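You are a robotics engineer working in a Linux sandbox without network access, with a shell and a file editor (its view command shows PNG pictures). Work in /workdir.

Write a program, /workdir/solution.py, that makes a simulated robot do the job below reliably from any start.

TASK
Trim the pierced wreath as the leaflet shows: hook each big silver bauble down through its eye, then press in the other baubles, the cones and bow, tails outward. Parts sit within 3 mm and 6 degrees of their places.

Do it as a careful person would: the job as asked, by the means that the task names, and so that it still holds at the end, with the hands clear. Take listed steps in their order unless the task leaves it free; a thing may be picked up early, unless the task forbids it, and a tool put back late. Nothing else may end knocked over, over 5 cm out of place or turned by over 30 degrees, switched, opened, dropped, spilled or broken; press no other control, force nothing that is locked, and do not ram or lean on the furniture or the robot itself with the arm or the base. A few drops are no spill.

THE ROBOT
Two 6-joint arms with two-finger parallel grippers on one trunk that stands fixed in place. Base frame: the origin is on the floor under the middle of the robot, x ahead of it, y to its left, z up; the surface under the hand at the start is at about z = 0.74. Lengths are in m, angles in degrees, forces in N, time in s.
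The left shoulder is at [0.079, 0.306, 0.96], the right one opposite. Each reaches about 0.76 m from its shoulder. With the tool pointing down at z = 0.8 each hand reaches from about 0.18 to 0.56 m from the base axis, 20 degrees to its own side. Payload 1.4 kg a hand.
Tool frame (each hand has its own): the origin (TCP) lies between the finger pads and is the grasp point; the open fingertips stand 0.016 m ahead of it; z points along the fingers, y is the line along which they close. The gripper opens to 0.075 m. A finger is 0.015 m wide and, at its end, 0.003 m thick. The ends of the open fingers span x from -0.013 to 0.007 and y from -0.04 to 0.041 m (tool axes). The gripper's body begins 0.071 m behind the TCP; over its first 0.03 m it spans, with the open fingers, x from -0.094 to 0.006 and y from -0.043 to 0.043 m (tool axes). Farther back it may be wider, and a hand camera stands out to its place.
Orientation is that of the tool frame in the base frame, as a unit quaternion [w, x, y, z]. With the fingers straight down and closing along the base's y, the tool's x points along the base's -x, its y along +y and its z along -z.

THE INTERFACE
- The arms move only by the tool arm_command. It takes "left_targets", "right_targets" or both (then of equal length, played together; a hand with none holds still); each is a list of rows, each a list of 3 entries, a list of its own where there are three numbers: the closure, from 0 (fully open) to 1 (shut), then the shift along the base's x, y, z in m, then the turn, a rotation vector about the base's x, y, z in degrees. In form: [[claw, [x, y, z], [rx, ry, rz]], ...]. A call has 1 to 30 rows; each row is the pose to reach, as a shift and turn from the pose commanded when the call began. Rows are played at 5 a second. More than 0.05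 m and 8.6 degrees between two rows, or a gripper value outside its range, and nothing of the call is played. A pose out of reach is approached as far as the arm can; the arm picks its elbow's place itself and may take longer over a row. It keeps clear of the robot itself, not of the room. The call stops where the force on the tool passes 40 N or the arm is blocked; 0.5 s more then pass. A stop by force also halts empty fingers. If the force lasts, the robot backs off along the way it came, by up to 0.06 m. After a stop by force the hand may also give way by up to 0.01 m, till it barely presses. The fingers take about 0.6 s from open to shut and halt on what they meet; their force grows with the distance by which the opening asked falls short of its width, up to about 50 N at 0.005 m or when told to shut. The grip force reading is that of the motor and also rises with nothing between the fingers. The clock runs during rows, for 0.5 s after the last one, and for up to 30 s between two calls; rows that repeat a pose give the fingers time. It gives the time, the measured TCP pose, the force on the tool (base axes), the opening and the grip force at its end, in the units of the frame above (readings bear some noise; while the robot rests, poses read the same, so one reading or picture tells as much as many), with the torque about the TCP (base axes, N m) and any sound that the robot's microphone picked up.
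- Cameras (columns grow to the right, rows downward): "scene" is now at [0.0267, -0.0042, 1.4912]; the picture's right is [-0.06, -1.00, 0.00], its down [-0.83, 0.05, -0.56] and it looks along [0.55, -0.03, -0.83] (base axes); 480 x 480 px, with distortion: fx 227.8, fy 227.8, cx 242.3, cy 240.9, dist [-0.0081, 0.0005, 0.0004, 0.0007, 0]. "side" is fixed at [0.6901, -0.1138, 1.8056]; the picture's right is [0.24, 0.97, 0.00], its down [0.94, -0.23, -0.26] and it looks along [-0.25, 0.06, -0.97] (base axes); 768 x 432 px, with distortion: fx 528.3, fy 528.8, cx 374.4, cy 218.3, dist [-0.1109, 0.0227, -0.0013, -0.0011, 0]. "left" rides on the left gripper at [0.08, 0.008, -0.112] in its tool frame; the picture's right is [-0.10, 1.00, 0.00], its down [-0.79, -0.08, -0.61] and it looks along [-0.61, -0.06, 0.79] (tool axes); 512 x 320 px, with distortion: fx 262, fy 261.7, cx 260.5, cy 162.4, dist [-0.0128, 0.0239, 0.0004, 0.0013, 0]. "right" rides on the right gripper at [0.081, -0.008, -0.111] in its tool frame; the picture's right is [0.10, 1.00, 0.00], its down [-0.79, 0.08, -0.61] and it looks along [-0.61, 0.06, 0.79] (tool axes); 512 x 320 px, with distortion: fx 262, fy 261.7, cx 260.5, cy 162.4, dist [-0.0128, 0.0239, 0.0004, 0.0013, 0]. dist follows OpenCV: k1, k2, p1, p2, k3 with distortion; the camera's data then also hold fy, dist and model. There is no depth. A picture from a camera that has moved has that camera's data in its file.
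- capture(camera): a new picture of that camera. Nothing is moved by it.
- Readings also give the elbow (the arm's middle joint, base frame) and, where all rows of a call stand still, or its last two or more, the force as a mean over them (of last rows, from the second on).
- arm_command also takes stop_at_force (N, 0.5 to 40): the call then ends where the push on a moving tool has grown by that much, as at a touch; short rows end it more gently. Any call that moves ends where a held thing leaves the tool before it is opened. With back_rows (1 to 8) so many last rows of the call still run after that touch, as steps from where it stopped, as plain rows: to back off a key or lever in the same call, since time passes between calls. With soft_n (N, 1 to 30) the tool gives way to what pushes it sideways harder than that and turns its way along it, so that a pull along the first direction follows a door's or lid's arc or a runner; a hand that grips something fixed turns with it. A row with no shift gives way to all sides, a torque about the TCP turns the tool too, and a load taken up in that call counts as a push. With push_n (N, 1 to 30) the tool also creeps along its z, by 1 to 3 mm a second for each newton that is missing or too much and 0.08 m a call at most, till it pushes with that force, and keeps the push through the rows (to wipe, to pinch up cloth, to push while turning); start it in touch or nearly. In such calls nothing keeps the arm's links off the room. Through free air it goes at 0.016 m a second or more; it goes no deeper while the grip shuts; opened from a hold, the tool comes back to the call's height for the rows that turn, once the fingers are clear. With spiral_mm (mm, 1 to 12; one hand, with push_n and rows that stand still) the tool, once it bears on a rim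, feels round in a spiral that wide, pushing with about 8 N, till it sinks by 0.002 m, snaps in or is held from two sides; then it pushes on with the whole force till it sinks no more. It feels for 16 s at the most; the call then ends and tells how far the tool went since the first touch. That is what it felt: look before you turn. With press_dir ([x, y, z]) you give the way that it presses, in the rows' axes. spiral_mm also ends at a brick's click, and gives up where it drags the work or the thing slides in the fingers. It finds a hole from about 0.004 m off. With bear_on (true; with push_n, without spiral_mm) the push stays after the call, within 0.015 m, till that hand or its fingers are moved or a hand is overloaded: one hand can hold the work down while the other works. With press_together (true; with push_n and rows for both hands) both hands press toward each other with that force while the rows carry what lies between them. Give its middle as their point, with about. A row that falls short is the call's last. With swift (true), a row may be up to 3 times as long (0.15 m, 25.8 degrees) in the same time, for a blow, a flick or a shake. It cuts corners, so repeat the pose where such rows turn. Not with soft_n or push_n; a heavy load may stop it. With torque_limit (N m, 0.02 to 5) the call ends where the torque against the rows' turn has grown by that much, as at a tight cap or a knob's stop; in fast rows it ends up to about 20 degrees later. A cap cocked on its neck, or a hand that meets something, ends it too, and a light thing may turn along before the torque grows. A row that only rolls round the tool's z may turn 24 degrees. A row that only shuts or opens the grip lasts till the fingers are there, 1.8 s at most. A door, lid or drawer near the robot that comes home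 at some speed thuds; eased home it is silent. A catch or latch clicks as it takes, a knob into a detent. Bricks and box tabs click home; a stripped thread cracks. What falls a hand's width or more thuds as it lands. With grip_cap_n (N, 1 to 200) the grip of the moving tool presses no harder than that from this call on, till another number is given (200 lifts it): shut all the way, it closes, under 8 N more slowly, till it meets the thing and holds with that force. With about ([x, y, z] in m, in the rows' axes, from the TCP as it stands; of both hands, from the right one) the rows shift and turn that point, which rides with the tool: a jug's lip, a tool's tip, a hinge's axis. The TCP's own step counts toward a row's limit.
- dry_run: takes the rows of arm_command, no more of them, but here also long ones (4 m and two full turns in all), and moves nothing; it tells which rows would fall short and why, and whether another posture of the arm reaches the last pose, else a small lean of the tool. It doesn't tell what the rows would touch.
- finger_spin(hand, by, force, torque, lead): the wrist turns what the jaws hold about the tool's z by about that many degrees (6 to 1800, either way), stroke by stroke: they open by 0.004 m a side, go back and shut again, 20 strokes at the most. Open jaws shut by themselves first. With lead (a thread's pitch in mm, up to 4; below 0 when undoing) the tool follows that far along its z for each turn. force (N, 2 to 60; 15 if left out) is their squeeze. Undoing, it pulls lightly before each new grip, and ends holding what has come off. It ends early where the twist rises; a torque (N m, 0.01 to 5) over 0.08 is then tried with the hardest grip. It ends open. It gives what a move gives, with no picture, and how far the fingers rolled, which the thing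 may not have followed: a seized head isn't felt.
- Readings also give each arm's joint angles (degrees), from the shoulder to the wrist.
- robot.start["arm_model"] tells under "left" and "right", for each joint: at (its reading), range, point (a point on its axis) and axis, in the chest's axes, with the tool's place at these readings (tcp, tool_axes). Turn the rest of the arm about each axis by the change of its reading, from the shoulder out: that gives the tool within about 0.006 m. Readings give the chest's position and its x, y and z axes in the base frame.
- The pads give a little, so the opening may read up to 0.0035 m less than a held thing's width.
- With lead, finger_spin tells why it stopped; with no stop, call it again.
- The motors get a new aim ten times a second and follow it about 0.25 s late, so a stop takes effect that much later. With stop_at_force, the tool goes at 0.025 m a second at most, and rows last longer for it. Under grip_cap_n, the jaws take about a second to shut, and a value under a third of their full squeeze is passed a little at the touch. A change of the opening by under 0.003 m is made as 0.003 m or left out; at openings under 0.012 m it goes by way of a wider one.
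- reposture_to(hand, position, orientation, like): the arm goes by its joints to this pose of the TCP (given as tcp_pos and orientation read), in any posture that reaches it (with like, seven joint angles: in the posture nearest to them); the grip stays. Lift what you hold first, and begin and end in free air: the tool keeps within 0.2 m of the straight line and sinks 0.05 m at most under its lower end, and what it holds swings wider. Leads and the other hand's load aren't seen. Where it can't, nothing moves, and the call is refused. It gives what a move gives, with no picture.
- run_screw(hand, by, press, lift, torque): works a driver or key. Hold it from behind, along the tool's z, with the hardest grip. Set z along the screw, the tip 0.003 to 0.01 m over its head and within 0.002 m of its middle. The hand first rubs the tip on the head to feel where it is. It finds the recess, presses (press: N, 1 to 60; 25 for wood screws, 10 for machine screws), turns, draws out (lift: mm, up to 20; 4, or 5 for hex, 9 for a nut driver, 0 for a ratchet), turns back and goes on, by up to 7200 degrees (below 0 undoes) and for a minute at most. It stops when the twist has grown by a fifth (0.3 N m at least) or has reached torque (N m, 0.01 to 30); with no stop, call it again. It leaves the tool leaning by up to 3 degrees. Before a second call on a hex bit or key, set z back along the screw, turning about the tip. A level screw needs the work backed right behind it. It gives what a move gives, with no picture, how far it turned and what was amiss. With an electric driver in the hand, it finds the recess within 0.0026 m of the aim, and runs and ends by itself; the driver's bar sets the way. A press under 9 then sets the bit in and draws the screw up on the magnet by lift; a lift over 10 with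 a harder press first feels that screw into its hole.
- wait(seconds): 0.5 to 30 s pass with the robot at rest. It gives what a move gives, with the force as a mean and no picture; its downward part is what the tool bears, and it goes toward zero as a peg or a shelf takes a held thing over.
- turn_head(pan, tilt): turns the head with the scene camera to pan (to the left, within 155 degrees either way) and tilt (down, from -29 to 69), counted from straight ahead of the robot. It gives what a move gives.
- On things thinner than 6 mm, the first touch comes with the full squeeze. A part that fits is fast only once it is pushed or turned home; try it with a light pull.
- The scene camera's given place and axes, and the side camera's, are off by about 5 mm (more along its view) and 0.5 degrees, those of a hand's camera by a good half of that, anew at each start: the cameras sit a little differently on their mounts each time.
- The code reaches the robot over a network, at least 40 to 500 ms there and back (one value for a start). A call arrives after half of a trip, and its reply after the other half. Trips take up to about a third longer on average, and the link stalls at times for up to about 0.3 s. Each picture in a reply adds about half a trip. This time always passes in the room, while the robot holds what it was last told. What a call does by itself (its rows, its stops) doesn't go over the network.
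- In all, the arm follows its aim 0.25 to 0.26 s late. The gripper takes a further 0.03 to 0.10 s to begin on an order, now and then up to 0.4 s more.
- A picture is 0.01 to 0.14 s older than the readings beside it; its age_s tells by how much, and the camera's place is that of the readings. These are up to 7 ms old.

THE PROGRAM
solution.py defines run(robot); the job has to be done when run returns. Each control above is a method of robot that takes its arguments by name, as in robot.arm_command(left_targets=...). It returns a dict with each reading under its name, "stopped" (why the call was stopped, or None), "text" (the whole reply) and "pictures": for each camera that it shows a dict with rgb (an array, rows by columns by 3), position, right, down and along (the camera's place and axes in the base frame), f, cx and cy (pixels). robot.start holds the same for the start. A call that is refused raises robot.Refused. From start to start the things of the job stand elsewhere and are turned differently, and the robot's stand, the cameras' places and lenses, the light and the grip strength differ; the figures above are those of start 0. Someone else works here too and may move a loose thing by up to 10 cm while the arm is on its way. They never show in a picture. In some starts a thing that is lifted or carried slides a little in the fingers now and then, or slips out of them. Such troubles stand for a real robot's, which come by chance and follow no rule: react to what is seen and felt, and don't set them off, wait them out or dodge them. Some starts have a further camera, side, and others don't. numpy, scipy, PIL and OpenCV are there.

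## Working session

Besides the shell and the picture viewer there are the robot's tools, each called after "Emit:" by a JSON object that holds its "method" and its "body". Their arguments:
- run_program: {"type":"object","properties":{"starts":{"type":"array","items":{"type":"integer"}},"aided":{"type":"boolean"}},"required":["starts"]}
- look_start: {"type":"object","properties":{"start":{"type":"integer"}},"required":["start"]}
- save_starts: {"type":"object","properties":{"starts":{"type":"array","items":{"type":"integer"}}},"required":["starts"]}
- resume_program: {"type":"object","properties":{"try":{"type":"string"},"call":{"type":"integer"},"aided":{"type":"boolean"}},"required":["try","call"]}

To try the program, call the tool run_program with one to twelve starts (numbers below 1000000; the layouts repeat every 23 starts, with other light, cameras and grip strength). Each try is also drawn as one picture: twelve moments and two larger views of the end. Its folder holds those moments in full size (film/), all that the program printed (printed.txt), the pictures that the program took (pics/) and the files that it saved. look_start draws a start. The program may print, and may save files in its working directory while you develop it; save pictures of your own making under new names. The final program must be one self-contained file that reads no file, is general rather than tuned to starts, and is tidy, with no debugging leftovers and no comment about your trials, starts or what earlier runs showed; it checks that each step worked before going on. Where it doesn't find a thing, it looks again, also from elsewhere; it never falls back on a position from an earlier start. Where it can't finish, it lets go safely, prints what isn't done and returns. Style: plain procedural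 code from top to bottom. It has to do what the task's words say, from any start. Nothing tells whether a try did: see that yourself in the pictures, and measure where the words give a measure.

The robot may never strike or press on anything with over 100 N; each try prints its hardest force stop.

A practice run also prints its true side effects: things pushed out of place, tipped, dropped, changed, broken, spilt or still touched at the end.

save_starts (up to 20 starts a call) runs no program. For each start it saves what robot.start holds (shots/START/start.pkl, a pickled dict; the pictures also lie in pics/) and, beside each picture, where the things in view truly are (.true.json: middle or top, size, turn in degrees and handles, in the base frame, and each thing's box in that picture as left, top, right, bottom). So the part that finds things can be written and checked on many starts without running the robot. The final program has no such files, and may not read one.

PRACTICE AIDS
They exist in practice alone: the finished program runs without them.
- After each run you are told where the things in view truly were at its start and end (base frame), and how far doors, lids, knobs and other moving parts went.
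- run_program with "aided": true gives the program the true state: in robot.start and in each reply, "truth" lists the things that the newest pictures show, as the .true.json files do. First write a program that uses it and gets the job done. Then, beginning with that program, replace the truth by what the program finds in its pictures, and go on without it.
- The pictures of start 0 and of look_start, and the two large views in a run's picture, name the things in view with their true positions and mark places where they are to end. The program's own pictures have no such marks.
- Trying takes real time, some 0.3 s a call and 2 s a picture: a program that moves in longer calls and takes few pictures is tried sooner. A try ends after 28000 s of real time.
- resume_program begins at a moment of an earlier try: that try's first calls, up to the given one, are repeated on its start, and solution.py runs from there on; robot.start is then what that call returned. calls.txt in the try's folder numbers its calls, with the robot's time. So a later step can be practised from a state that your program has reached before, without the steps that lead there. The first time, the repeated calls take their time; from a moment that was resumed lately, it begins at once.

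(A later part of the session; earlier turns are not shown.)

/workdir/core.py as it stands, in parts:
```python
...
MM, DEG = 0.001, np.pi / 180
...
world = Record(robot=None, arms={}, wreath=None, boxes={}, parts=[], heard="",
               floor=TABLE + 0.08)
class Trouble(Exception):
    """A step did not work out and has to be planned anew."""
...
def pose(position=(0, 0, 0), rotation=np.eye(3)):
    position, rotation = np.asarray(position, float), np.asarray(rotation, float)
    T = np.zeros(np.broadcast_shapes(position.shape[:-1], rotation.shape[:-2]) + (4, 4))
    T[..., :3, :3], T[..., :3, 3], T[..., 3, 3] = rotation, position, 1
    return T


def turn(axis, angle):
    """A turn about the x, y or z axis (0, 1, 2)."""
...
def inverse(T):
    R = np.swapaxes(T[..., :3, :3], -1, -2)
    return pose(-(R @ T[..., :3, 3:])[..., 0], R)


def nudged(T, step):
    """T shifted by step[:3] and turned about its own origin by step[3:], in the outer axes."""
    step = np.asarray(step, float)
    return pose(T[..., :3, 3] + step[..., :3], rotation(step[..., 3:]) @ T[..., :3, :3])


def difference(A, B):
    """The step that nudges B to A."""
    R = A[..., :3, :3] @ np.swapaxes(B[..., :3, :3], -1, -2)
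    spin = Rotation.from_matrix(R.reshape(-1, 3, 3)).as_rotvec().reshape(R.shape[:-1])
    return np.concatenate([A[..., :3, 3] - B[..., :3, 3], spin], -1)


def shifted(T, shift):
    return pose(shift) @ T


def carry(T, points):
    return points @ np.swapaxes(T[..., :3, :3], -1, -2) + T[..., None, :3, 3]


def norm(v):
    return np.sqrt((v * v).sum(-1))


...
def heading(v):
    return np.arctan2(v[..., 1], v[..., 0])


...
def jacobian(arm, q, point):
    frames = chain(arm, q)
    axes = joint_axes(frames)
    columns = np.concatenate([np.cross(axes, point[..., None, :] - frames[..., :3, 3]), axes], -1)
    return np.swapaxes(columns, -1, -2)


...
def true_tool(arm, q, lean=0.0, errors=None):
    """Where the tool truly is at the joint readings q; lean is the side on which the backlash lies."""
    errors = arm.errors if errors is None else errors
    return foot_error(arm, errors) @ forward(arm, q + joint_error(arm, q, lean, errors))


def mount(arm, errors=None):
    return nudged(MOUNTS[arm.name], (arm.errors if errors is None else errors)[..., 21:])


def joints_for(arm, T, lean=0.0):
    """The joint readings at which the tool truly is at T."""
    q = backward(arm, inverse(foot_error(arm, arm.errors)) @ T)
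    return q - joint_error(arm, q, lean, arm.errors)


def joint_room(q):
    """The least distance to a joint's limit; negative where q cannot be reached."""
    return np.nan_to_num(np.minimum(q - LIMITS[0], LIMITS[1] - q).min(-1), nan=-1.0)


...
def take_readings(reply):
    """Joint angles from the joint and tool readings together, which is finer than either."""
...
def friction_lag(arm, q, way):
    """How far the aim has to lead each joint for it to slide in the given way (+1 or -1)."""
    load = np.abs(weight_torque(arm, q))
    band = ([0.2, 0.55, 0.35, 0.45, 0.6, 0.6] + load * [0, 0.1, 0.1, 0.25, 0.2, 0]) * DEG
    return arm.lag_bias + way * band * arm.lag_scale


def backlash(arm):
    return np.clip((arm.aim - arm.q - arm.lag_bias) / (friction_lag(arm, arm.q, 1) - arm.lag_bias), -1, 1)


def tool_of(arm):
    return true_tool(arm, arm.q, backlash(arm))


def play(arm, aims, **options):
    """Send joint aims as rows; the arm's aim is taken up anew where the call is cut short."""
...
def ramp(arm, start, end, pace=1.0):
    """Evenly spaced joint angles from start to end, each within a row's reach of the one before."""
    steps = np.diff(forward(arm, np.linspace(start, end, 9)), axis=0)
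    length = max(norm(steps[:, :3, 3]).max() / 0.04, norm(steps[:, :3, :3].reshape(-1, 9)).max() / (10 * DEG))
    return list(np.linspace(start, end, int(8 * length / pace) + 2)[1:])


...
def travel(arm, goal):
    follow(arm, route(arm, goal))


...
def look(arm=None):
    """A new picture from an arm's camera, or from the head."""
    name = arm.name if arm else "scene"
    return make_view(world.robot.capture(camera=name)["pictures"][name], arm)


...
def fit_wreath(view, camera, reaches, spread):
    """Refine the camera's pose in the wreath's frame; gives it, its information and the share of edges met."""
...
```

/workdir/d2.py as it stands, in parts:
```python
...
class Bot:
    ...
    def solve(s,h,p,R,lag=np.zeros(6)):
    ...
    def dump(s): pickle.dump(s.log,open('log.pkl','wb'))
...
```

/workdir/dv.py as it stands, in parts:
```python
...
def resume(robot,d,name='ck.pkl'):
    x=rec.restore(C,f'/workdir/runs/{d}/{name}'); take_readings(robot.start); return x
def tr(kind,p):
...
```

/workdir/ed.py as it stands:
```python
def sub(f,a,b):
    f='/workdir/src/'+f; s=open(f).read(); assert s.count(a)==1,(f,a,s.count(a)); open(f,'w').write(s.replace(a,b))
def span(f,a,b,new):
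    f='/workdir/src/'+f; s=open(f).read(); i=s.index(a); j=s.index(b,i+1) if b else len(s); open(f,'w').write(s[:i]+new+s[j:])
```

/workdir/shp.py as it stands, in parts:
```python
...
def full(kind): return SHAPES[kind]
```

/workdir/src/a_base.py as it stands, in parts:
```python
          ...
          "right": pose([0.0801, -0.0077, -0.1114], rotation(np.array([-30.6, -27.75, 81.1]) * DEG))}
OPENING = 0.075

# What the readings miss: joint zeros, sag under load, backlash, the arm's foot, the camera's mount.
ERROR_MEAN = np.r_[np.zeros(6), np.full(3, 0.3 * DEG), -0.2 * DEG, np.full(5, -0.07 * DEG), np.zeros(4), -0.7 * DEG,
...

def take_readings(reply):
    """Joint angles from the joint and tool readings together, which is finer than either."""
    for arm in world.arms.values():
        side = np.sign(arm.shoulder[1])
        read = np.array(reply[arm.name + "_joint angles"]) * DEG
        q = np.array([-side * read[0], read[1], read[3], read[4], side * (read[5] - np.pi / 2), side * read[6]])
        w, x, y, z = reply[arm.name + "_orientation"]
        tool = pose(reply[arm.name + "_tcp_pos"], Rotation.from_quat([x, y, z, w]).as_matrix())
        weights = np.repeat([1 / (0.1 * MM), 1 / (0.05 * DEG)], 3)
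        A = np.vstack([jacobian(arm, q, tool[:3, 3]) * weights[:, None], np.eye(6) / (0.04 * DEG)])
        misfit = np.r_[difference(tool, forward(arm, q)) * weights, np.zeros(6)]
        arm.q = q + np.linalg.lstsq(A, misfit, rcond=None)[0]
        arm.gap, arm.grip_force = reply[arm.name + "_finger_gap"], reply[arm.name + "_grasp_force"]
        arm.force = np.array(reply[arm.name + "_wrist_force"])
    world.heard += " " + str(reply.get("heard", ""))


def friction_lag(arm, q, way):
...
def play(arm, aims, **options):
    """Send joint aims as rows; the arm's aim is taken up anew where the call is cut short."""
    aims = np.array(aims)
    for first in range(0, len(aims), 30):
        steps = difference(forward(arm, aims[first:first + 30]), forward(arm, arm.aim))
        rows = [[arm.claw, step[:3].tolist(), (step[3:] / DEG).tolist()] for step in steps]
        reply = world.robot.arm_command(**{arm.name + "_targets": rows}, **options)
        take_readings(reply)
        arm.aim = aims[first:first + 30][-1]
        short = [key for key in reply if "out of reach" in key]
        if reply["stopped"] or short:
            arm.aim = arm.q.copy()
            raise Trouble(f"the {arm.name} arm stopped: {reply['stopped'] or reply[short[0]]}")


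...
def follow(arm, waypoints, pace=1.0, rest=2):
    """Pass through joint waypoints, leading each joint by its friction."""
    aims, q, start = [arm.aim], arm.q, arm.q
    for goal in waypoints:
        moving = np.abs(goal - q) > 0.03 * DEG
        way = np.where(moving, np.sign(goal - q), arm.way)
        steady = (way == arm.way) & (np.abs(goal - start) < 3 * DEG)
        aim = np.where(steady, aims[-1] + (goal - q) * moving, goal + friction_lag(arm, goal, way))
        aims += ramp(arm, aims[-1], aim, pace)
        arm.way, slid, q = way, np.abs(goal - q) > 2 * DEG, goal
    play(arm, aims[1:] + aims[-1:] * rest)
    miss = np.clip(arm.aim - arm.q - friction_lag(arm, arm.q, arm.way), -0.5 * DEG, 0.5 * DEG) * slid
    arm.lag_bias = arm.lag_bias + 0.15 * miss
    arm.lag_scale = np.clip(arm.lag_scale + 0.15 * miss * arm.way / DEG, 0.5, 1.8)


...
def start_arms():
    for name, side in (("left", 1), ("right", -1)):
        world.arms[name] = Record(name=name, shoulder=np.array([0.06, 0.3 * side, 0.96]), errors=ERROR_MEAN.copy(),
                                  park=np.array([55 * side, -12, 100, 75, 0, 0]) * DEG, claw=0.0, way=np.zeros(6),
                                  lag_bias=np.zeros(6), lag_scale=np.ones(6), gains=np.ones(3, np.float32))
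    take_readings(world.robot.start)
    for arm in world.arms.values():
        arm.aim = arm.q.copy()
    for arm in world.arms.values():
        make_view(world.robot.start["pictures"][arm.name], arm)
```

View /workdir/v/hy.png

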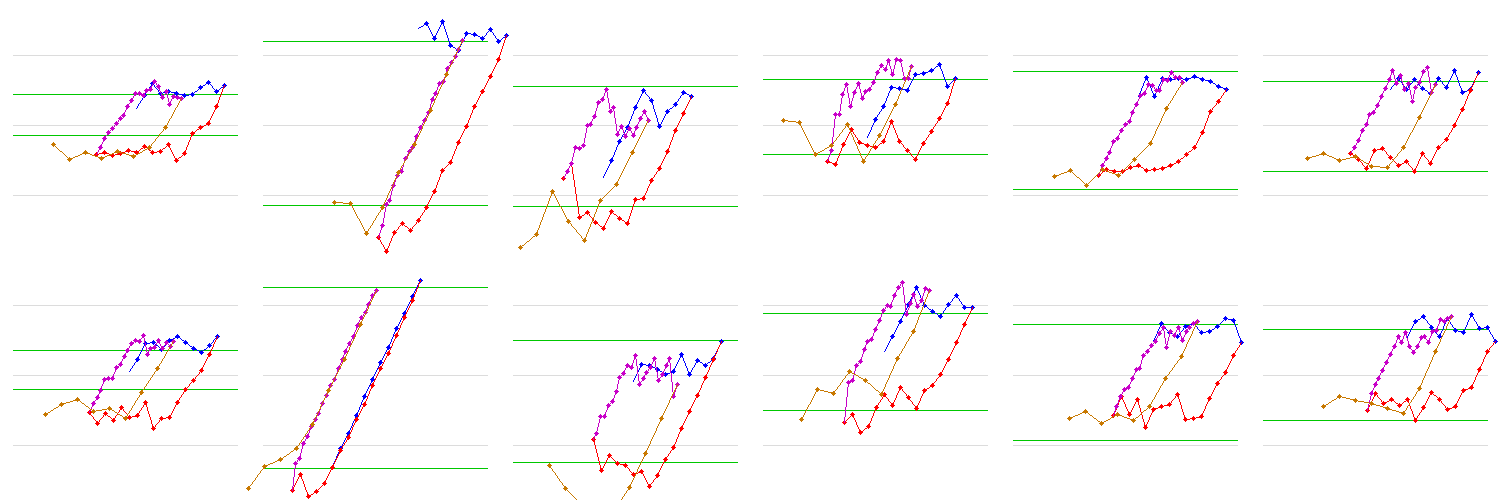

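```bash
cd /workdir; cat > solution.py <<'EOF'
import sys; sys.path.insert(0,'/workdir')
from dv import *
def run(robot):
    world.robot=rec.Rec(robot); resume(robot,'016_start10')
    a=world.arms['left']; L=[]
    p=np.array([.42,.0,.90]); T=pose(p)@turn(2,heading(p-a.shoulder))@turn(1,np.pi-10*DEG)
    travel(a,joints_for(a,T)); print(a.errors[9:15]/DEG)
    for j,d,n in ((0,.12,11),(4,.22,10),(2,.3,10)):
        aim=a.aim.copy(); rows=[]; q0=a.q.copy(); ref=None
        for s,m,dd in ((1,2,1.2),(-1,n,d),(1,n,d)):
            for k in range(m):
                aim=aim+s*dd*DEG*np.eye(6)[j]; play(a,[aim]*4); v=look(a)
                cam,info,share=fit_wreath(v,inverse(world.wreath)@v.pose,(5,3,2,2),(1*MM,.2*DEG))
                f=lambda q: inverse(world.wreath)@true_tool(a,q,0.0)@mount(a)
                J=difference(f(a.q+1e-5*np.eye(6)[j]),f(a.q))/1e-5; e=difference(cam,f(a.q))
                if ref is None: ref=e; I=info
                rows.append([(a.aim-q0)[j]/DEG,(a.q-q0)[j]/DEG,(J@I@(e-ref))/(J@I@J)/DEG,share])
        L.append(np.array(rows))
    pickle.dump(L,open('hy.pkl','wb'))
    for R in L: print(R.T)
EOF
```

```text
(no output)
```

Emit:
{"method": "resume_program", "body": {"try": "016_start10", "call": 107}}

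```text
start 10: the program ran to its end; ended at 352 s after 137 calls; force stops 0; side effects: none; picture: runs/021_start10/film.png
truly, at the start (base frame, m): pierced wreath middle [0.417, -0.063, 0.756], turned -90.0 degrees; big eyed bauble middle [0.296, 0.26, 0.786], turned -149.0 degrees; big eyed bauble middle [0.371, 0.26, 0.786], turned -149.0 degrees; big eyed bauble middle [0.446, 0.26, 0.786], turned -149.0 degrees; beaded wreath hook middle [0.546, 0.141, 0.744], turned -157.0 degrees; capless red bauble middle [0.33, -0.448, 0.758], turned 75.0 degrees; capless gold bauble middle [0.275, -0.185, 0.758], turned -66.0 degrees; beaded wreath hook middle [0.248, 0.147, 0.744], turned 88.0 degrees; capless red bauble middle [0.342, -0.316, 0.782], turned -90.0 degrees; capless gold bauble middle [0.342, -0.388, 0.782], turned -90.0 degrees; beaded wreath hook middle [0.416, 0.325, 0.744], turned -105.0 degrees; capless red bauble middle [0.404, -0.316, 0.782], turned -90.0 degrees; capless gold bauble middle [0.61, -0.351, 0.758], turned 12.0 degrees; stemmed pine cone middle [0.521, -0.471, 0.753], turned -102.0 degrees; stemmed pine cone middle [0.432, -0.488, 0.753], turned 72.0 degrees; velvet bow middle [0.51, -0.352, 0.77], turned -90.0 degrees
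truly, at the end (base frame, m): pierced wreath middle [0.417, -0.063, 0.756], turned -90.0 degrees; big eyed bauble middle [0.296, 0.26, 0.786], turned -149.0 degrees; big eyed bauble middle [0.371, 0.26, 0.786], turned -149.0 degrees; big eyed bauble middle [0.446, 0.26, 0.786], turned -149.0 degrees; beaded wreath hook middle [0.546, 0.141, 0.744], turned -157.0 degrees; capless red bauble middle [0.33, -0.448, 0.758], turned 75.0 degrees; capless gold bauble middle [0.275, -0.185, 0.758], turned -66.0 degrees; beaded wreath hook middle [0.248, 0.147, 0.744], turned 88.0 degrees; capless red bauble middle [0.342, -0.316, 0.782], turned -90.0 degrees; capless gold bauble middle [0.342, -0.388, 0.782], turned -90.0 degrees; beaded wreath hook middle [0.416, 0.325, 0.744], turned -105.0 degrees; capless red bauble middle [0.404, -0.316, 0.782], turned -90.0 degrees; capless gold bauble middle [0.61, -0.351, 0.758], turned 12.0 degrees; stemmed pine cone middle [0.521, -0.471, 0.753], turned -102.0 degrees; stemmed pine cone middle [0.432, -0.488, 0.753], turned 72.0 degrees; velvet bow middle [0.51, -0.352, 0.77], turned -90.0 degrees
[-0.18 -0.07 -0.04 -0.03 -0.14 -0.12]
[[1.55 2.75 2.63 2.51 2.39 2.27 2.15 2.03 1.91 1.79 1.67 1.55 1.43 1.55 1.67 1.79 1.91 2.03 2.15 2.27 2.39 2.51 2.63 2.75]
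 [1.   2.4  2.41 2.38 2.28 2.22 2.19 2.09 2.08 2.04 1.99 1.92 1.87 1.85 1.84 1.84 1.85 1.91 2.02 2.08 2.12 2.13 2.16 2.26]
 [0.   0.08 0.08 0.11 0.15 0.21 0.25 0.33 0.34 0.35 0.35 0.35 0.34 0.34 0.34 0.32 0.32 0.25 0.14 0.08 0.05 0.05 0.05 0.02]
 [0.9  0.89 0.92 0.93 0.92 0.92 0.89 0.91 0.9  0.89 0.91 0.92 0.92 0.91 0.92 0.91 0.93 0.93 0.91 0.91 0.92 0.93 0.9  0.92]]
[[ 1.42  2.62  2.4   2.18  1.96  1.74  1.52  1.3   1.08  0.86  0.64  0.42  0.64  0.86  1.08  1.3   1.52  1.74  1.96  2.18  2.4   2.62]
 [ 0.77  1.98  1.98  2.    2.01  1.91  1.91  1.89  1.49  1.5   1.5   1.07  1.07  1.08  1.06  1.18  1.25  1.24  1.4   1.4   1.4   1.89]
 [ 0.   -0.05 -0.02 -0.02 -0.    0.09  0.09  0.12  0.22  0.22  0.23  0.24  0.24  0.22  0.21  0.12  0.03  0.02  0.   -0.01 -0.02  0.01]
 [ 0.91  0.92  0.94  0.92  0.9   0.89  0.9   0.92  0.9   0.94  0.89  0.91  0.92  0.9   0.9   0.91  0.91  0.9   0.92  0.92  0.89  0.91]]
[[ 0.47  1.67  1.37  1.07  0.77  0.47  0.17 -0.13 -0.43 -0.73 -1.03 -1.33 -1.03 -0.73 -0.43 -0.13  0.17  0.47  0.77  1.07  1.37  1.67]
 [ 0.11  1.    0.98  1.18  0.71  1.09  0.72  0.82  0.4   0.48 -0.26 -0.15 -0.02 -0.08 -0.28  0.06 -0.19  0.52  1.29  1.12  1.19  1.24]
 [ 0.   -0.01  0.01  0.02  0.08  0.03  0.07  0.07  0.14  0.14  0.08  0.11  0.09  0.07  0.07  0.06  0.03  0.    0.06  0.06  0.06  0.01]
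 [ 0.91  0.91  0.9   0.9   0.9   0.91  0.92  0.91  0.9   0.91  0.91  0.91  0.93  0.91  0.88  0.92  0.91  0.92  0.91  0.91  0.92  0.9 ]]
```

```bash
cd /workdir; cat > solution.py <<'EOF'
import sys; sys.path.insert(0,'/workdir')
from dv import *
def run(robot):
    world.robot=rec.Rec(robot); resume(robot,'016_start10')
    a=world.arms['left']; L=[]
    p=np.array([.42,.0,.90]); T=pose(p)@turn(2,heading(p-a.shoulder))@turn(1,np.pi-10*DEG)
    travel(a,joints_for(a,T)); q0=a.q.copy(); aim=a.aim.copy()
    def pr(t):
        r=world.robot.last; print(t,'aim %.2f'%((a.aim-q0)[2]/DEG),'q',(a.q-q0)[1:4]/DEG,r['left_joint angles'][1:5],r['left_tcp_pos'],r['clock'])
    for k in range(8):
        aim=aim+.3*DEG*np.eye(6)[2]; play(a,[aim]*4); pr('step')
    for k in range(4): take_readings(world.robot.wait(seconds=.5)); pr('wait')
    for k in range(4): play(a,[aim]*2); pr('same')
    for k in range(6):
        aim=aim-.3*DEG*np.eye(6)[2]; play(a,[aim]*4); pr('step');  take_readings(world.robot.wait(seconds=.7)); pr('wait')
EOF
```

```text
(no output)
```

Emit:
{"method": "resume_program", "body": {"try": "016_start10", "call": 107}}

```text
start 10: the program ran to its end; ended at 288 s after 29 calls; force stops 0; side effects: none; picture: runs/022_start10/film.png
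truly, at the start (base frame, m): pierced wreath middle [0.417, -0.063, 0.756], turned -90.0 degrees; big eyed bauble middle [0.296, 0.26, 0.786], turned -149.0 degrees; big eyed bauble middle [0.371, 0.26, 0.786], turned -149.0 degrees; big eyed bauble middle [0.446, 0.26, 0.786], turned -149.0 degrees; beaded wreath hook middle [0.546, 0.141, 0.744], turned -157.0 degrees; capless red bauble middle [0.33, -0.448, 0.758], turned 75.0 degrees; capless gold bauble middle [0.275, -0.185, 0.758], turned -66.0 degrees; beaded wreath hook middle [0.248, 0.147, 0.744], turned 88.0 degrees; capless red bauble middle [0.342, -0.316, 0.782], turned -90.0 degrees; capless gold bauble middle [0.342, -0.388, 0.782], turned -90.0 degrees; beaded wreath hook middle [0.416, 0.325, 0.744], turned -105.0 degrees; capless red bauble middle [0.404, -0.316, 0.782], turned -90.0 degrees; capless gold bauble middle [0.61, -0.351, 0.758], turned 12.0 degrees; stemmed pine cone middle [0.521, -0.471, 0.753], turned -102.0 degrees; stemmed pine cone middle [0.432, -0.488, 0.753], turned 72.0 degrees; velvet bow middle [0.51, -0.352, 0.77], turned -90.0 degrees
truly, at the end (base frame, m): pierced wreath middle [0.417, -0.063, 0.756], turned -90.0 degrees; big eyed bauble middle [0.296, 0.26, 0.786], turned -149.0 degrees; big eyed bauble middle [0.371, 0.26, 0.786], turned -149.0 degrees; big eyed bauble middle [0.446, 0.26, 0.786], turned -149.0 degrees; beaded wreath hook middle [0.546, 0.141, 0.744], turned -157.0 degrees; capless red bauble middle [0.33, -0.448, 0.758], turned 75.0 degrees; capless gold bauble middle [0.275, -0.185, 0.758], turned -66.0 degrees; beaded wreath hook middle [0.248, 0.147, 0.744], turned 88.0 degrees; capless red bauble middle [0.342, -0.316, 0.782], turned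 -90.0 degrees; capless gold bauble middle [0.342, -0.388, 0.782], turned -90.0 degrees; beaded wreath hook middle [0.416, 0.325, 0.744], turned -105.0 degrees; capless red bauble middle [0.404, -0.316, 0.782], turned -90.0 degrees; capless gold bauble middle [0.61, -0.351, 0.758], turned 12.0 degrees; stemmed pine cone middle [0.521, -0.471, 0.753], turned -102.0 degrees; stemmed pine cone middle [0.432, -0.488, 0.753], turned 72.0 degrees; velvet bow middle [0.51, -0.352, 0.77], turned -90.0 degrees
, 74.9] [0.4197, 0.0039, 0.9003] 254.4
step aim -0.59 q [ 0.28 -0.22 -0.15] [52.9, 0.0, 45.5, 74.7] [0.4205, 0.0036, 0.8986] 255.7
step aim -0.29 q [ 0.15  0.05 -0.27] [52.8, 0.0, 45.8, 74.6] [0.4202, 0.0038, 0.8985] 257.1
step aim 0.01 q [ 0.05  0.27 -0.46] [52.7, 0.0, 46.0, 74.4] [0.4203, 0.0039, 0.8983] 258.4
step aim 0.31 q [ 0.03  0.35 -0.46] [52.7, 0.0, 46.1, 74.4] [0.4202, 0.0041, 0.8982] 259.8
step aim 0.61 q [ 0.13  0.21 -0.41] [52.8, 0.0, 46.0, 74.5] [0.4206, 0.0041, 0.898] 261.1
step aim 0.91 q [ 0.05  1.16 -0.58] [52.7, 0.0, 46.9, 74.3] [0.4181, 0.0059, 0.8946] 262.5
step aim 1.21 q [-0.04  1.37 -0.68] [52.6, 0.0, 47.1, 74.2] [0.4179, 0.0061, 0.8944] 263.9
wait aim 1.21 q [-0.06  1.43 -0.72] [52.6, 0.0, 47.2, 74.2] [0.4179, 0.0062, 0.8943] 264.9
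wait aim 1.21 q [-0.07  1.48 -0.75] [52.6, 0.0, 47.2, 74.1] [0.4178, 0.0063, 0.8942] 266.0
wait aim 1.21 q [-0.06  1.49 -0.75] [52.6, 0.0, 47.2, 74.1] [0.4178, 0.0064, 0.8941] 267.1
wait aim 1.21 q [-0.06  1.55 -0.78] [52.6, 0.0, 47.3, 74.1] [0.4179, 0.0065, 0.8938] 268.1
same aim 1.21 q [-0.05  1.56 -0.78] [52.6, 0.0, 47.3, 74.1] [0.4178, 0.0065, 0.8937] 269.1
same aim 1.21 q [-0.04  1.57 -0.78] [52.6, 0.0, 47.3, 74.1] [0.4178, 0.0066, 0.8936] 270.0
same aim 1.21 q [-0.04  1.58 -0.78] [52.6, 0.0, 47.3, 74.1] [0.4178, 0.0067, 0.8935] 270.9
same aim 1.21 q [ 0.04  1.45 -0.67] [52.7, 0.0, 47.2, 74.2] [0.4178, 0.0067, 0.8935] 271.9
step aim 0.91 q [ 0.25  1.07 -0.47] [52.9, 0.0, 46.8, 74.4] [0.4181, 0.0064, 0.8935] 273.2
wait aim 0.91 q [ 0.25  1.06 -0.47] [52.9, 0.0, 46.8, 74.4] [0.4182, 0.0064, 0.8935] 274.5
step aim 0.61 q [ 0.35  0.89 -0.42] [53.0, 0.0, 46.6, 74.4] [0.4185, 0.0064, 0.8935] 275.9
wait aim 0.61 q [ 0.36  0.85 -0.38] [53.0, 0.0, 46.6, 74.5] [0.4186, 0.0064, 0.8935] 277.1
step aim 0.31 q [ 0.24  1.07 -0.57] [52.9, 0.0, 46.8, 74.3] [0.4186, 0.0064, 0.8935] 278.5
wait aim 0.31 q [ 0.23  1.07 -0.56] [52.9, 0.0, 46.8, 74.3] [0.4186, 0.0064, 0.8936] 279.7
step aim 0.01 q [ 0.31  0.93 -0.48] [53.0, 0.0, 46.7, 74.4] [0.4188, 0.0064, 0.8936] 281.1
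wait aim 0.01 q [ 0.35  0.87 -0.45] [53.0, 0.0, 46.6, 74.4] [0.4189, 0.0064, 0.8936] 282.3
step aim -0.29 q [ 0.29  0.95 -0.54] [53.0, 0.0, 46.7, 74.3] [0.4188, 0.0061, 0.8937] 283.7
wait aim -0.29 q [ 0.28  0.94 -0.55] [53.0, 0.0, 46.7, 74.3] [0.4188, 0.006, 0.8938] 284.9
step aim -0.59 q [ 0.39  0.35 -0.52] [53.0, 0.0, 46.1, 74.4] [0.4206, 0.0048, 0.8953] 286.3
wait aim -0.59 q [ 0.38  0.34 -0.52] [53.0, 0.0, 46.1, 74.4] [0.4207, 0.0048, 0.8954] 287.5
```

```bash
cd /workdir; cat runs/022_start10/printed.txt | head -30
```

```text
step aim -0.89 q [ 0.01 -0.09  0.01] [52.7, 0.0, 45.7, 74.9] [0.4197, 0.0039, 0.9003] 254.4
step aim -0.59 q [ 0.28 -0.22 -0.15] [52.9, 0.0, 45.5, 74.7] [0.4205, 0.0036, 0.8986] 255.7
step aim -0.29 q [ 0.15  0.05 -0.27] [52.8, 0.0, 45.8, 74.6] [0.4202, 0.0038, 0.8985] 257.1
step aim 0.01 q [ 0.05  0.27 -0.46] [52.7, 0.0, 46.0, 74.4] [0.4203, 0.0039, 0.8983] 258.4
step aim 0.31 q [ 0.03  0.35 -0.46] [52.7, 0.0, 46.1, 74.4] [0.4202, 0.0041, 0.8982] 259.8
step aim 0.61 q [ 0.13  0.21 -0.41] [52.8, 0.0, 46.0, 74.5] [0.4206, 0.0041, 0.898] 261.1
step aim 0.91 q [ 0.05  1.16 -0.58] [52.7, 0.0, 46.9, 74.3] [0.4181, 0.0059, 0.8946] 262.5
step aim 1.21 q [-0.04  1.37 -0.68] [52.6, 0.0, 47.1, 74.2] [0.4179, 0.0061, 0.8944] 263.9
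wait aim 1.21 q [-0.06  1.43 -0.72] [52.6, 0.0, 47.2, 74.2] [0.4179, 0.0062, 0.8943] 264.9
wait aim 1.21 q [-0.07  1.48 -0.75] [52.6, 0.0, 47.2, 74.1] [0.4178, 0.0063, 0.8942] 266.0
wait aim 1.21 q [-0.06  1.49 -0.75] [52.6, 0.0, 47.2, 74.1] [0.4178, 0.0064, 0.8941] 267.1
wait aim 1.21 q [-0.06  1.55 -0.78] [52.6, 0.0, 47.3, 74.1] [0.4179, 0.0065, 0.8938] 268.1
same aim 1.21 q [-0.05  1.56 -0.78] [52.6, 0.0, 47.3, 74.1] [0.4178, 0.0065, 0.8937] 269.1
same aim 1.21 q [-0.04  1.57 -0.78] [52.6, 0.0, 47.3, 74.1] [0.4178, 0.0066, 0.8936] 270.0
same aim 1.21 q [-0.04  1.58 -0.78] [52.6, 0.0, 47.3, 74.1] [0.4178, 0.0067, 0.8935] 270.9
same aim 1.21 q [ 0.04  1.45 -0.67] [52.7, 0.0, 47.2, 74.2] [0.4178, 0.0067, 0.8935] 271.9
step aim 0.91 q [ 0.25  1.07 -0.47] [52.9, 0.0, 46.8, 74.4] [0.4181, 0.0064, 0.8935] 273.2
wait aim 0.91 q [ 0.25  1.06 -0.47] [52.9, 0.0, 46.8, 74.4] [0.4182, 0.0064, 0.8935] 274.5
step aim 0.61 q [ 0.35  0.89 -0.42] [53.0, 0.0, 46.6, 74.4] [0.4185, 0.0064, 0.8935] 275.9
wait aim 0.61 q [ 0.36  0.85 -0.38] [53.0, 0.0, 46.6, 74.5] [0.4186, 0.0064, 0.8935] 277.1
step aim 0.31 q [ 0.24  1.07 -0.57] [52.9, 0.0, 46.8, 74.3] [0.4186, 0.0064, 0.8935] 278.5
wait aim 0.31 q [ 0.23  1.07 -0.56] [52.9, 0.0, 46.8, 74.3] [0.4186, 0.0064, 0.8936] 279.7
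step aim 0.01 q [ 0.31  0.93 -0.48] [53.0, 0.0, 46.7, 74.4] [0.4188, 0.0064, 0.8936] 281.1
wait aim 0.01 q [ 0.35  0.87 -0.45] [53.0, 0.0, 46.6, 74.4] [0.4189, 0.0064, 0.8936] 282.3
step aim -0.29 q [ 0.29  0.95 -0.54] [53.0, 0.0, 46.7, 74.3] [0.4188, 0.0061, 0.8937] 283.7
wait aim -0.29 q [ 0.28  0.94 -0.55] [53.0, 0.0, 46.7, 74.3] [0.4188, 0.006, 0.8938] 284.9
step aim -0.59 q [ 0.39  0.35 -0.52] [53.0, 0.0, 46.1, 74.4] [0.4206, 0.0048, 0.8953] 286.3
wait aim -0.59 q [ 0.38  0.34 -0.52] [53.0, 0.0, 46.1, 74.4] [0.4207, 0.0048, 0.8954] 287.5
```

```bash
cd /workdir; cat ed.py; cat > src/g_hands.py <<'EOF'


# ---------------------------------------------------------------- fine moves

# Joints stick and then slip, the elbow by several millimetres, so near the work it is kept still.
JOINT_SETS = np.array(list(itertools.product((False, True), repeat=6)))[1:]
SLIP = np.array([0.05, 0.08, 0.45, 0.14, 0.2, 0.15])
SHOULDER, ELBOW = np.eye(6)[1], np.eye(6)[2]


def creep(arm, waypoints, rest=2):
    """Pass through close joint waypoints by shifting the aim as far as each joint has to go."""
    aims, q, start, lean = [arm.aim], arm.q, arm.q, arm.lean
    for goal in waypoints:
        moving = np.abs(goal - q) > 0.02 * DEG
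        way = np.where(moving, np.sign(goal - q), arm.way) * (moving | (ELBOW == 0))
        slack = (way - lean) * moving * LOOSE * BACKLASH
        aim = np.where(way == arm.way, aims[-1] + (goal - q) * moving, goal + friction_lag(arm, goal, 0.85 * way))
        aims += ramp(arm, aims[-1], aim + 0.7 * slack, 0.4)
        arm.way, q, lean = way, np.where(moving, goal, q), np.where(moving, way, lean)
    lean = arm.lean
    play(arm, aims[1:] + aims[-1:] * rest)
    arm.lean = np.where(LOOSE & (np.abs(arm.q - start) < DEG), np.clip(lean + (arm.q - start) / BACKLASH, -1, 1), arm.lean)


def miss_at(arm, goal, point):
    """The step from the tool to the pose goal, taken at a point that is given in the tool frame."""
    return difference(goal @ pose(point), tool_of(arm) @ pose(point))


def leverage(arm, q, point):
    """How a point of the tool moves and turns with each joint."""
    return jacobian(arm, q, carry(true_tool(arm, q), point[None])[0])


def steer(arm, goal, point, slack=(0.6 * MM, 0.6 * MM, 1.2 * MM)):
    """Bring the tool finely to a pose, moving only the joints that are worth it."""
    weights = 2 / np.r_[slack, np.full(3, DEG)]
    for _ in range(8):
        miss = miss_at(arm, goal, point) * weights
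        if norm(miss[:3]) < 2 and norm(miss[3:]) < 3.5:
            return True
        A = leverage(arm, arm.q, point) * weights[:, None] * DEG
        parts = A * JOINT_SETS[:, None, :]
        steps = np.linalg.solve(np.swapaxes(parts, 1, 2) @ parts + 2 * np.eye(6), (miss @ parts)[..., None])[..., 0]
        doubt = JOINT_SETS * (SLIP ** 2 + 0.1 ** 2 * (np.sign(steps) != arm.way))
        costs = ((steps @ A.T - miss) ** 2).sum(1) + 2 * (steps ** 2).sum(1) + 0.5 * doubt @ (A ** 2).sum(0)
        creep(arm, [arm.q + steps[costs.argmin()] * DEG], 3)
    return False


def elbow_still(arm, q, goal, point):
    """Joint angles near q, with the same elbow, that put a point of the tool where the pose goal has it."""
    weights = np.repeat([1 / (0.3 * MM), 1 / DEG], 3)
    for _ in range(3):
        miss = difference(goal @ pose(point), true_tool(arm, q, arm.lean) @ pose(point))
        q = q + np.linalg.lstsq(leverage(arm, q, point) * weights[:, None] * (1 - ELBOW), miss * weights, rcond=None)[0]
    return q


def glide(arm, goal, point=None, step=0.005):
    """Move the tool on a straight line to a pose nearby; with a point given, that one, and with the elbow still."""
    start = tool_of(arm)
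    change = difference(goal, start)
    count = int(max(norm(change[:3]) / step, norm(change[3:]) * 0.1 / step)) + 1
    poses = nudged(start, np.linspace(0, 1, count + 1)[:, None] * change)
    if point is None:
        line = joints_for(arm, poses, arm.lean)
    else:
        line = np.array([elbow_still(arm, arm.q, T, point) for T in poses])
    if joint_room(line).min() < -DEG:
        raise Trouble(f"the {arm.name} arm cannot go straight on")
    creep(arm, line[1:] - line[0] + arm.q)


def short_of(arm, goal, point, shift):
    """The pose, off the pose goal by a shift, from which the tool gets there with the elbow still."""
    return true_tool(arm, elbow_still(arm, joints_for(arm, goal, arm.lean), shifted(goal, shift), point), arm.lean)


def on_arc(arm, goal, point, rise):
    """The pose, higher than the pose goal by rise, from which the shoulder alone lowers the tool there."""
    q = joints_for(arm, goal, arm.lean)
    return true_tool(arm, q + SHOULDER * rise / leverage(arm, q, point)[2, 1], arm.lean)


def sink(arm, goal, point):
    """Lower the tool by the shoulder alone, gently, to the height of the pose goal; gives how far it stays above."""
    for _ in range(3):
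        above = -miss_at(arm, goal, point)[2]
        if above > 0.4 * MM:
            creep(arm, [arm.q - SHOULDER * above / leverage(arm, arm.q, point)[2, 1]], 3)
    return -miss_at(arm, goal, point)[2]


def bear(arm, force, point):
    """Press with a force at a point of the tool, by aiming as far beyond as the soft joints need."""
    give = leverage(arm, arm.q, point)[:3].T @ force / STIFFNESS
    arm.way = np.sign(give) * (np.abs(give) > DEG)
    aim = np.clip(arm.q + give + friction_lag(arm, arm.q, np.clip(give / DEG, -1, 1)), *LIMITS)
    aims = ramp(arm, arm.aim, aim, 0.3)
    play(arm, aims + aims[-1:] * 3)


def relax(arm):
    """Take all force off the tool."""
    bear(arm, np.zeros(3), np.zeros(3))
EOF
python3 - <<'EOF'
from ed import *
sub('a_base','''def backlash(arm):
    return np.clip((arm.aim - arm.q - arm.lag_bias) / (friction_lag(arm, arm.q, 1) - arm.lag_bias), -1, 1)


def tool_of(arm):
    return true_tool(arm, arm.q, backlash(arm))
''','''def tool_of(arm):
    return true_tool(arm, arm.q, arm.lean)
''')
EOF
grep -n "backlash(" src/*
```

```text
def sub(f,a,b):
    f='/workdir/src/'+f; s=open(f).read(); assert s.count(a)==1,(f,a,s.count(a)); open(f,'w').write(s.replace(a,b))
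def span(f,a,b,new):
    f='/workdir/src/'+f; s=open(f).read(); i=s.index(a); j=s.index(b,i+1) if b else len(s); open(f,'w').write(s[:i]+new+s[j:])
src/a_base.py:325:def backlash(arm):
src/a_base.py:330:    return true_tool(arm, arm.q, backlash(arm))
src/b_wreath.py:58:        view.q, view.lean, view.tool = arm.q, backlash(arm), tool_of(arm)Traceback (most recent call last):
  File "<stdin>", line 2, in <module>
  File "/workdir/ed.py", line 2, in sub
    f='/workdir/src/'+f; s=open(f).read(); assert s.count(a)==1,(f,a,s.count(a)); open(f,'w').write(s.replace(a,b))
                           ~~~~^^^
FileNotFoundError: [Errno 2] No such file or directory: '/workdir/src/a_base'
```

```bash
cd /workdir; python3 - <<'EOF'
from ed import *
sub('a_base.py','''def backlash(arm):
    return np.clip((arm.aim - arm.q - arm.lag_bias) / (friction_lag(arm, arm.q, 1) - arm.lag_bias), -1, 1)


def tool_of(arm):
    return true_tool(arm, arm.q, backlash(arm))
''','''def tool_of(arm):
    return true_tool(arm, arm.q, arm.lean)
''')
sub('a_base.py','''        arm.q = q + np.linalg.lstsq(A, misfit, rcond=None)[0]
''','''        q = q + np.linalg.lstsq(A, misfit, rcond=None)[0]
        if arm.q is None:
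            arm.q = arm.aim = q
        pushed = (arm.aim - q - arm.lag_bias) / (friction_lag(arm, q, 1) - arm.lag_bias)
        arm.q, arm.lean = q, np.clip(np.where(UNLOADED, arm.lean + (q - arm.q) / BACKLASH, pushed), -1, 1)
''')
sub('a_base.py','''        take_readings(reply)
        arm.aim = aims[first:first + 30][-1]
''','''        arm.aim = aims[first:first + 30][-1]
        take_readings(reply)
''')
sub('a_base.py','''    miss = np.clip(arm.aim - arm.q - friction''','''    arm.lean = np.where(slid & UNLOADED, arm.way, arm.lean)
    miss = np.clip(arm.aim - arm.q - friction''')
sub('a_base.py','''OPENING = 0.075
''','''OPENING = 0.075
BACKLASH, UNLOADED = 0.14 * DEG, np.array([1, 0, 0, 0, 1, 1], bool)
''')
sub('a_base.py','''claw=0.0, way=np.zeros(6),
''','''claw=0.0, q=None,
                                  way=np.zeros(6), lean=np.zeros(6),
''')
sub('a_base.py','''    for arm in world.arms.values():
        arm.aim = arm.q.copy()
    for arm''','''    for arm''')
sub('b_wreath.py','backlash(arm)','arm.lean')
sub('g_hands.py','''    aims, q, start, lean = [arm.aim], arm.q, arm.q, arm.lean''','''    aims, q, lean = [arm.aim], arm.q, arm.lean''')
sub('g_hands.py','''        slack = (way - lean) * moving * LOOSE * BACKLASH
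''','''        slack = (way - lean) * moving * UNLOADED * BACKLASH
''')
span('g_hands.py','''    lean = arm.lean
    play''','''def miss_at''','''    play(arm, aims[1:] + aims[-1:] * rest)


''')
sub('g_hands.py','''        aims += ramp(arm, aims[-1], aim + 0.7 * slack, 0.4)
        arm.way, q, lean = way, np.where(moving, goal, q), np.where(moving, way, lean)
''','''        aims += ramp(arm, aims[-1], aim + 0.7 * slack, 0.4)
        arm.way, q, lean = way, np.where(moving, goal, q), np.where(moving, way, lean)
''')
EOF
sed -i "s/x=rec.restore(C,f'\/workdir\/runs\/{d}\/{name}'); take_readings/x=rec.restore(C,f'\/workdir\/runs\/{d}\/{name}')\n    for a in world.arms.values(): a.lean=getattr(a,'lean',np.zeros(6))\n    for p in world.parts: p.failures=getattr(p,'failures',0)\n    take_readings/" dv.py; sed -n 28,36p dv.py
```

```text
            if len(got)<N[k] and all(norm(p.pose[:3,3]-o.pose[:3,3])>.02 for o in got): got.append(p); print(k,p.pose[:3,3]*1e3,'%.2f'%x)
        world.parts+=got
    take_readings(world.robot.wait(seconds=.5))
    rec.checkpoint(C,'ck.pkl',S); print('calls',world.robot.n)
def resume(robot,d,name='ck.pkl'):
    x=rec.restore(C,f'/workdir/runs/{d}/{name}')
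    for a in world.arms.values(): a.lean=getattr(a,'lean',np.zeros(6))
    for p in world.parts: p.failures=getattr(p,'failures',0)
    take_readings(robot.start); return x
```

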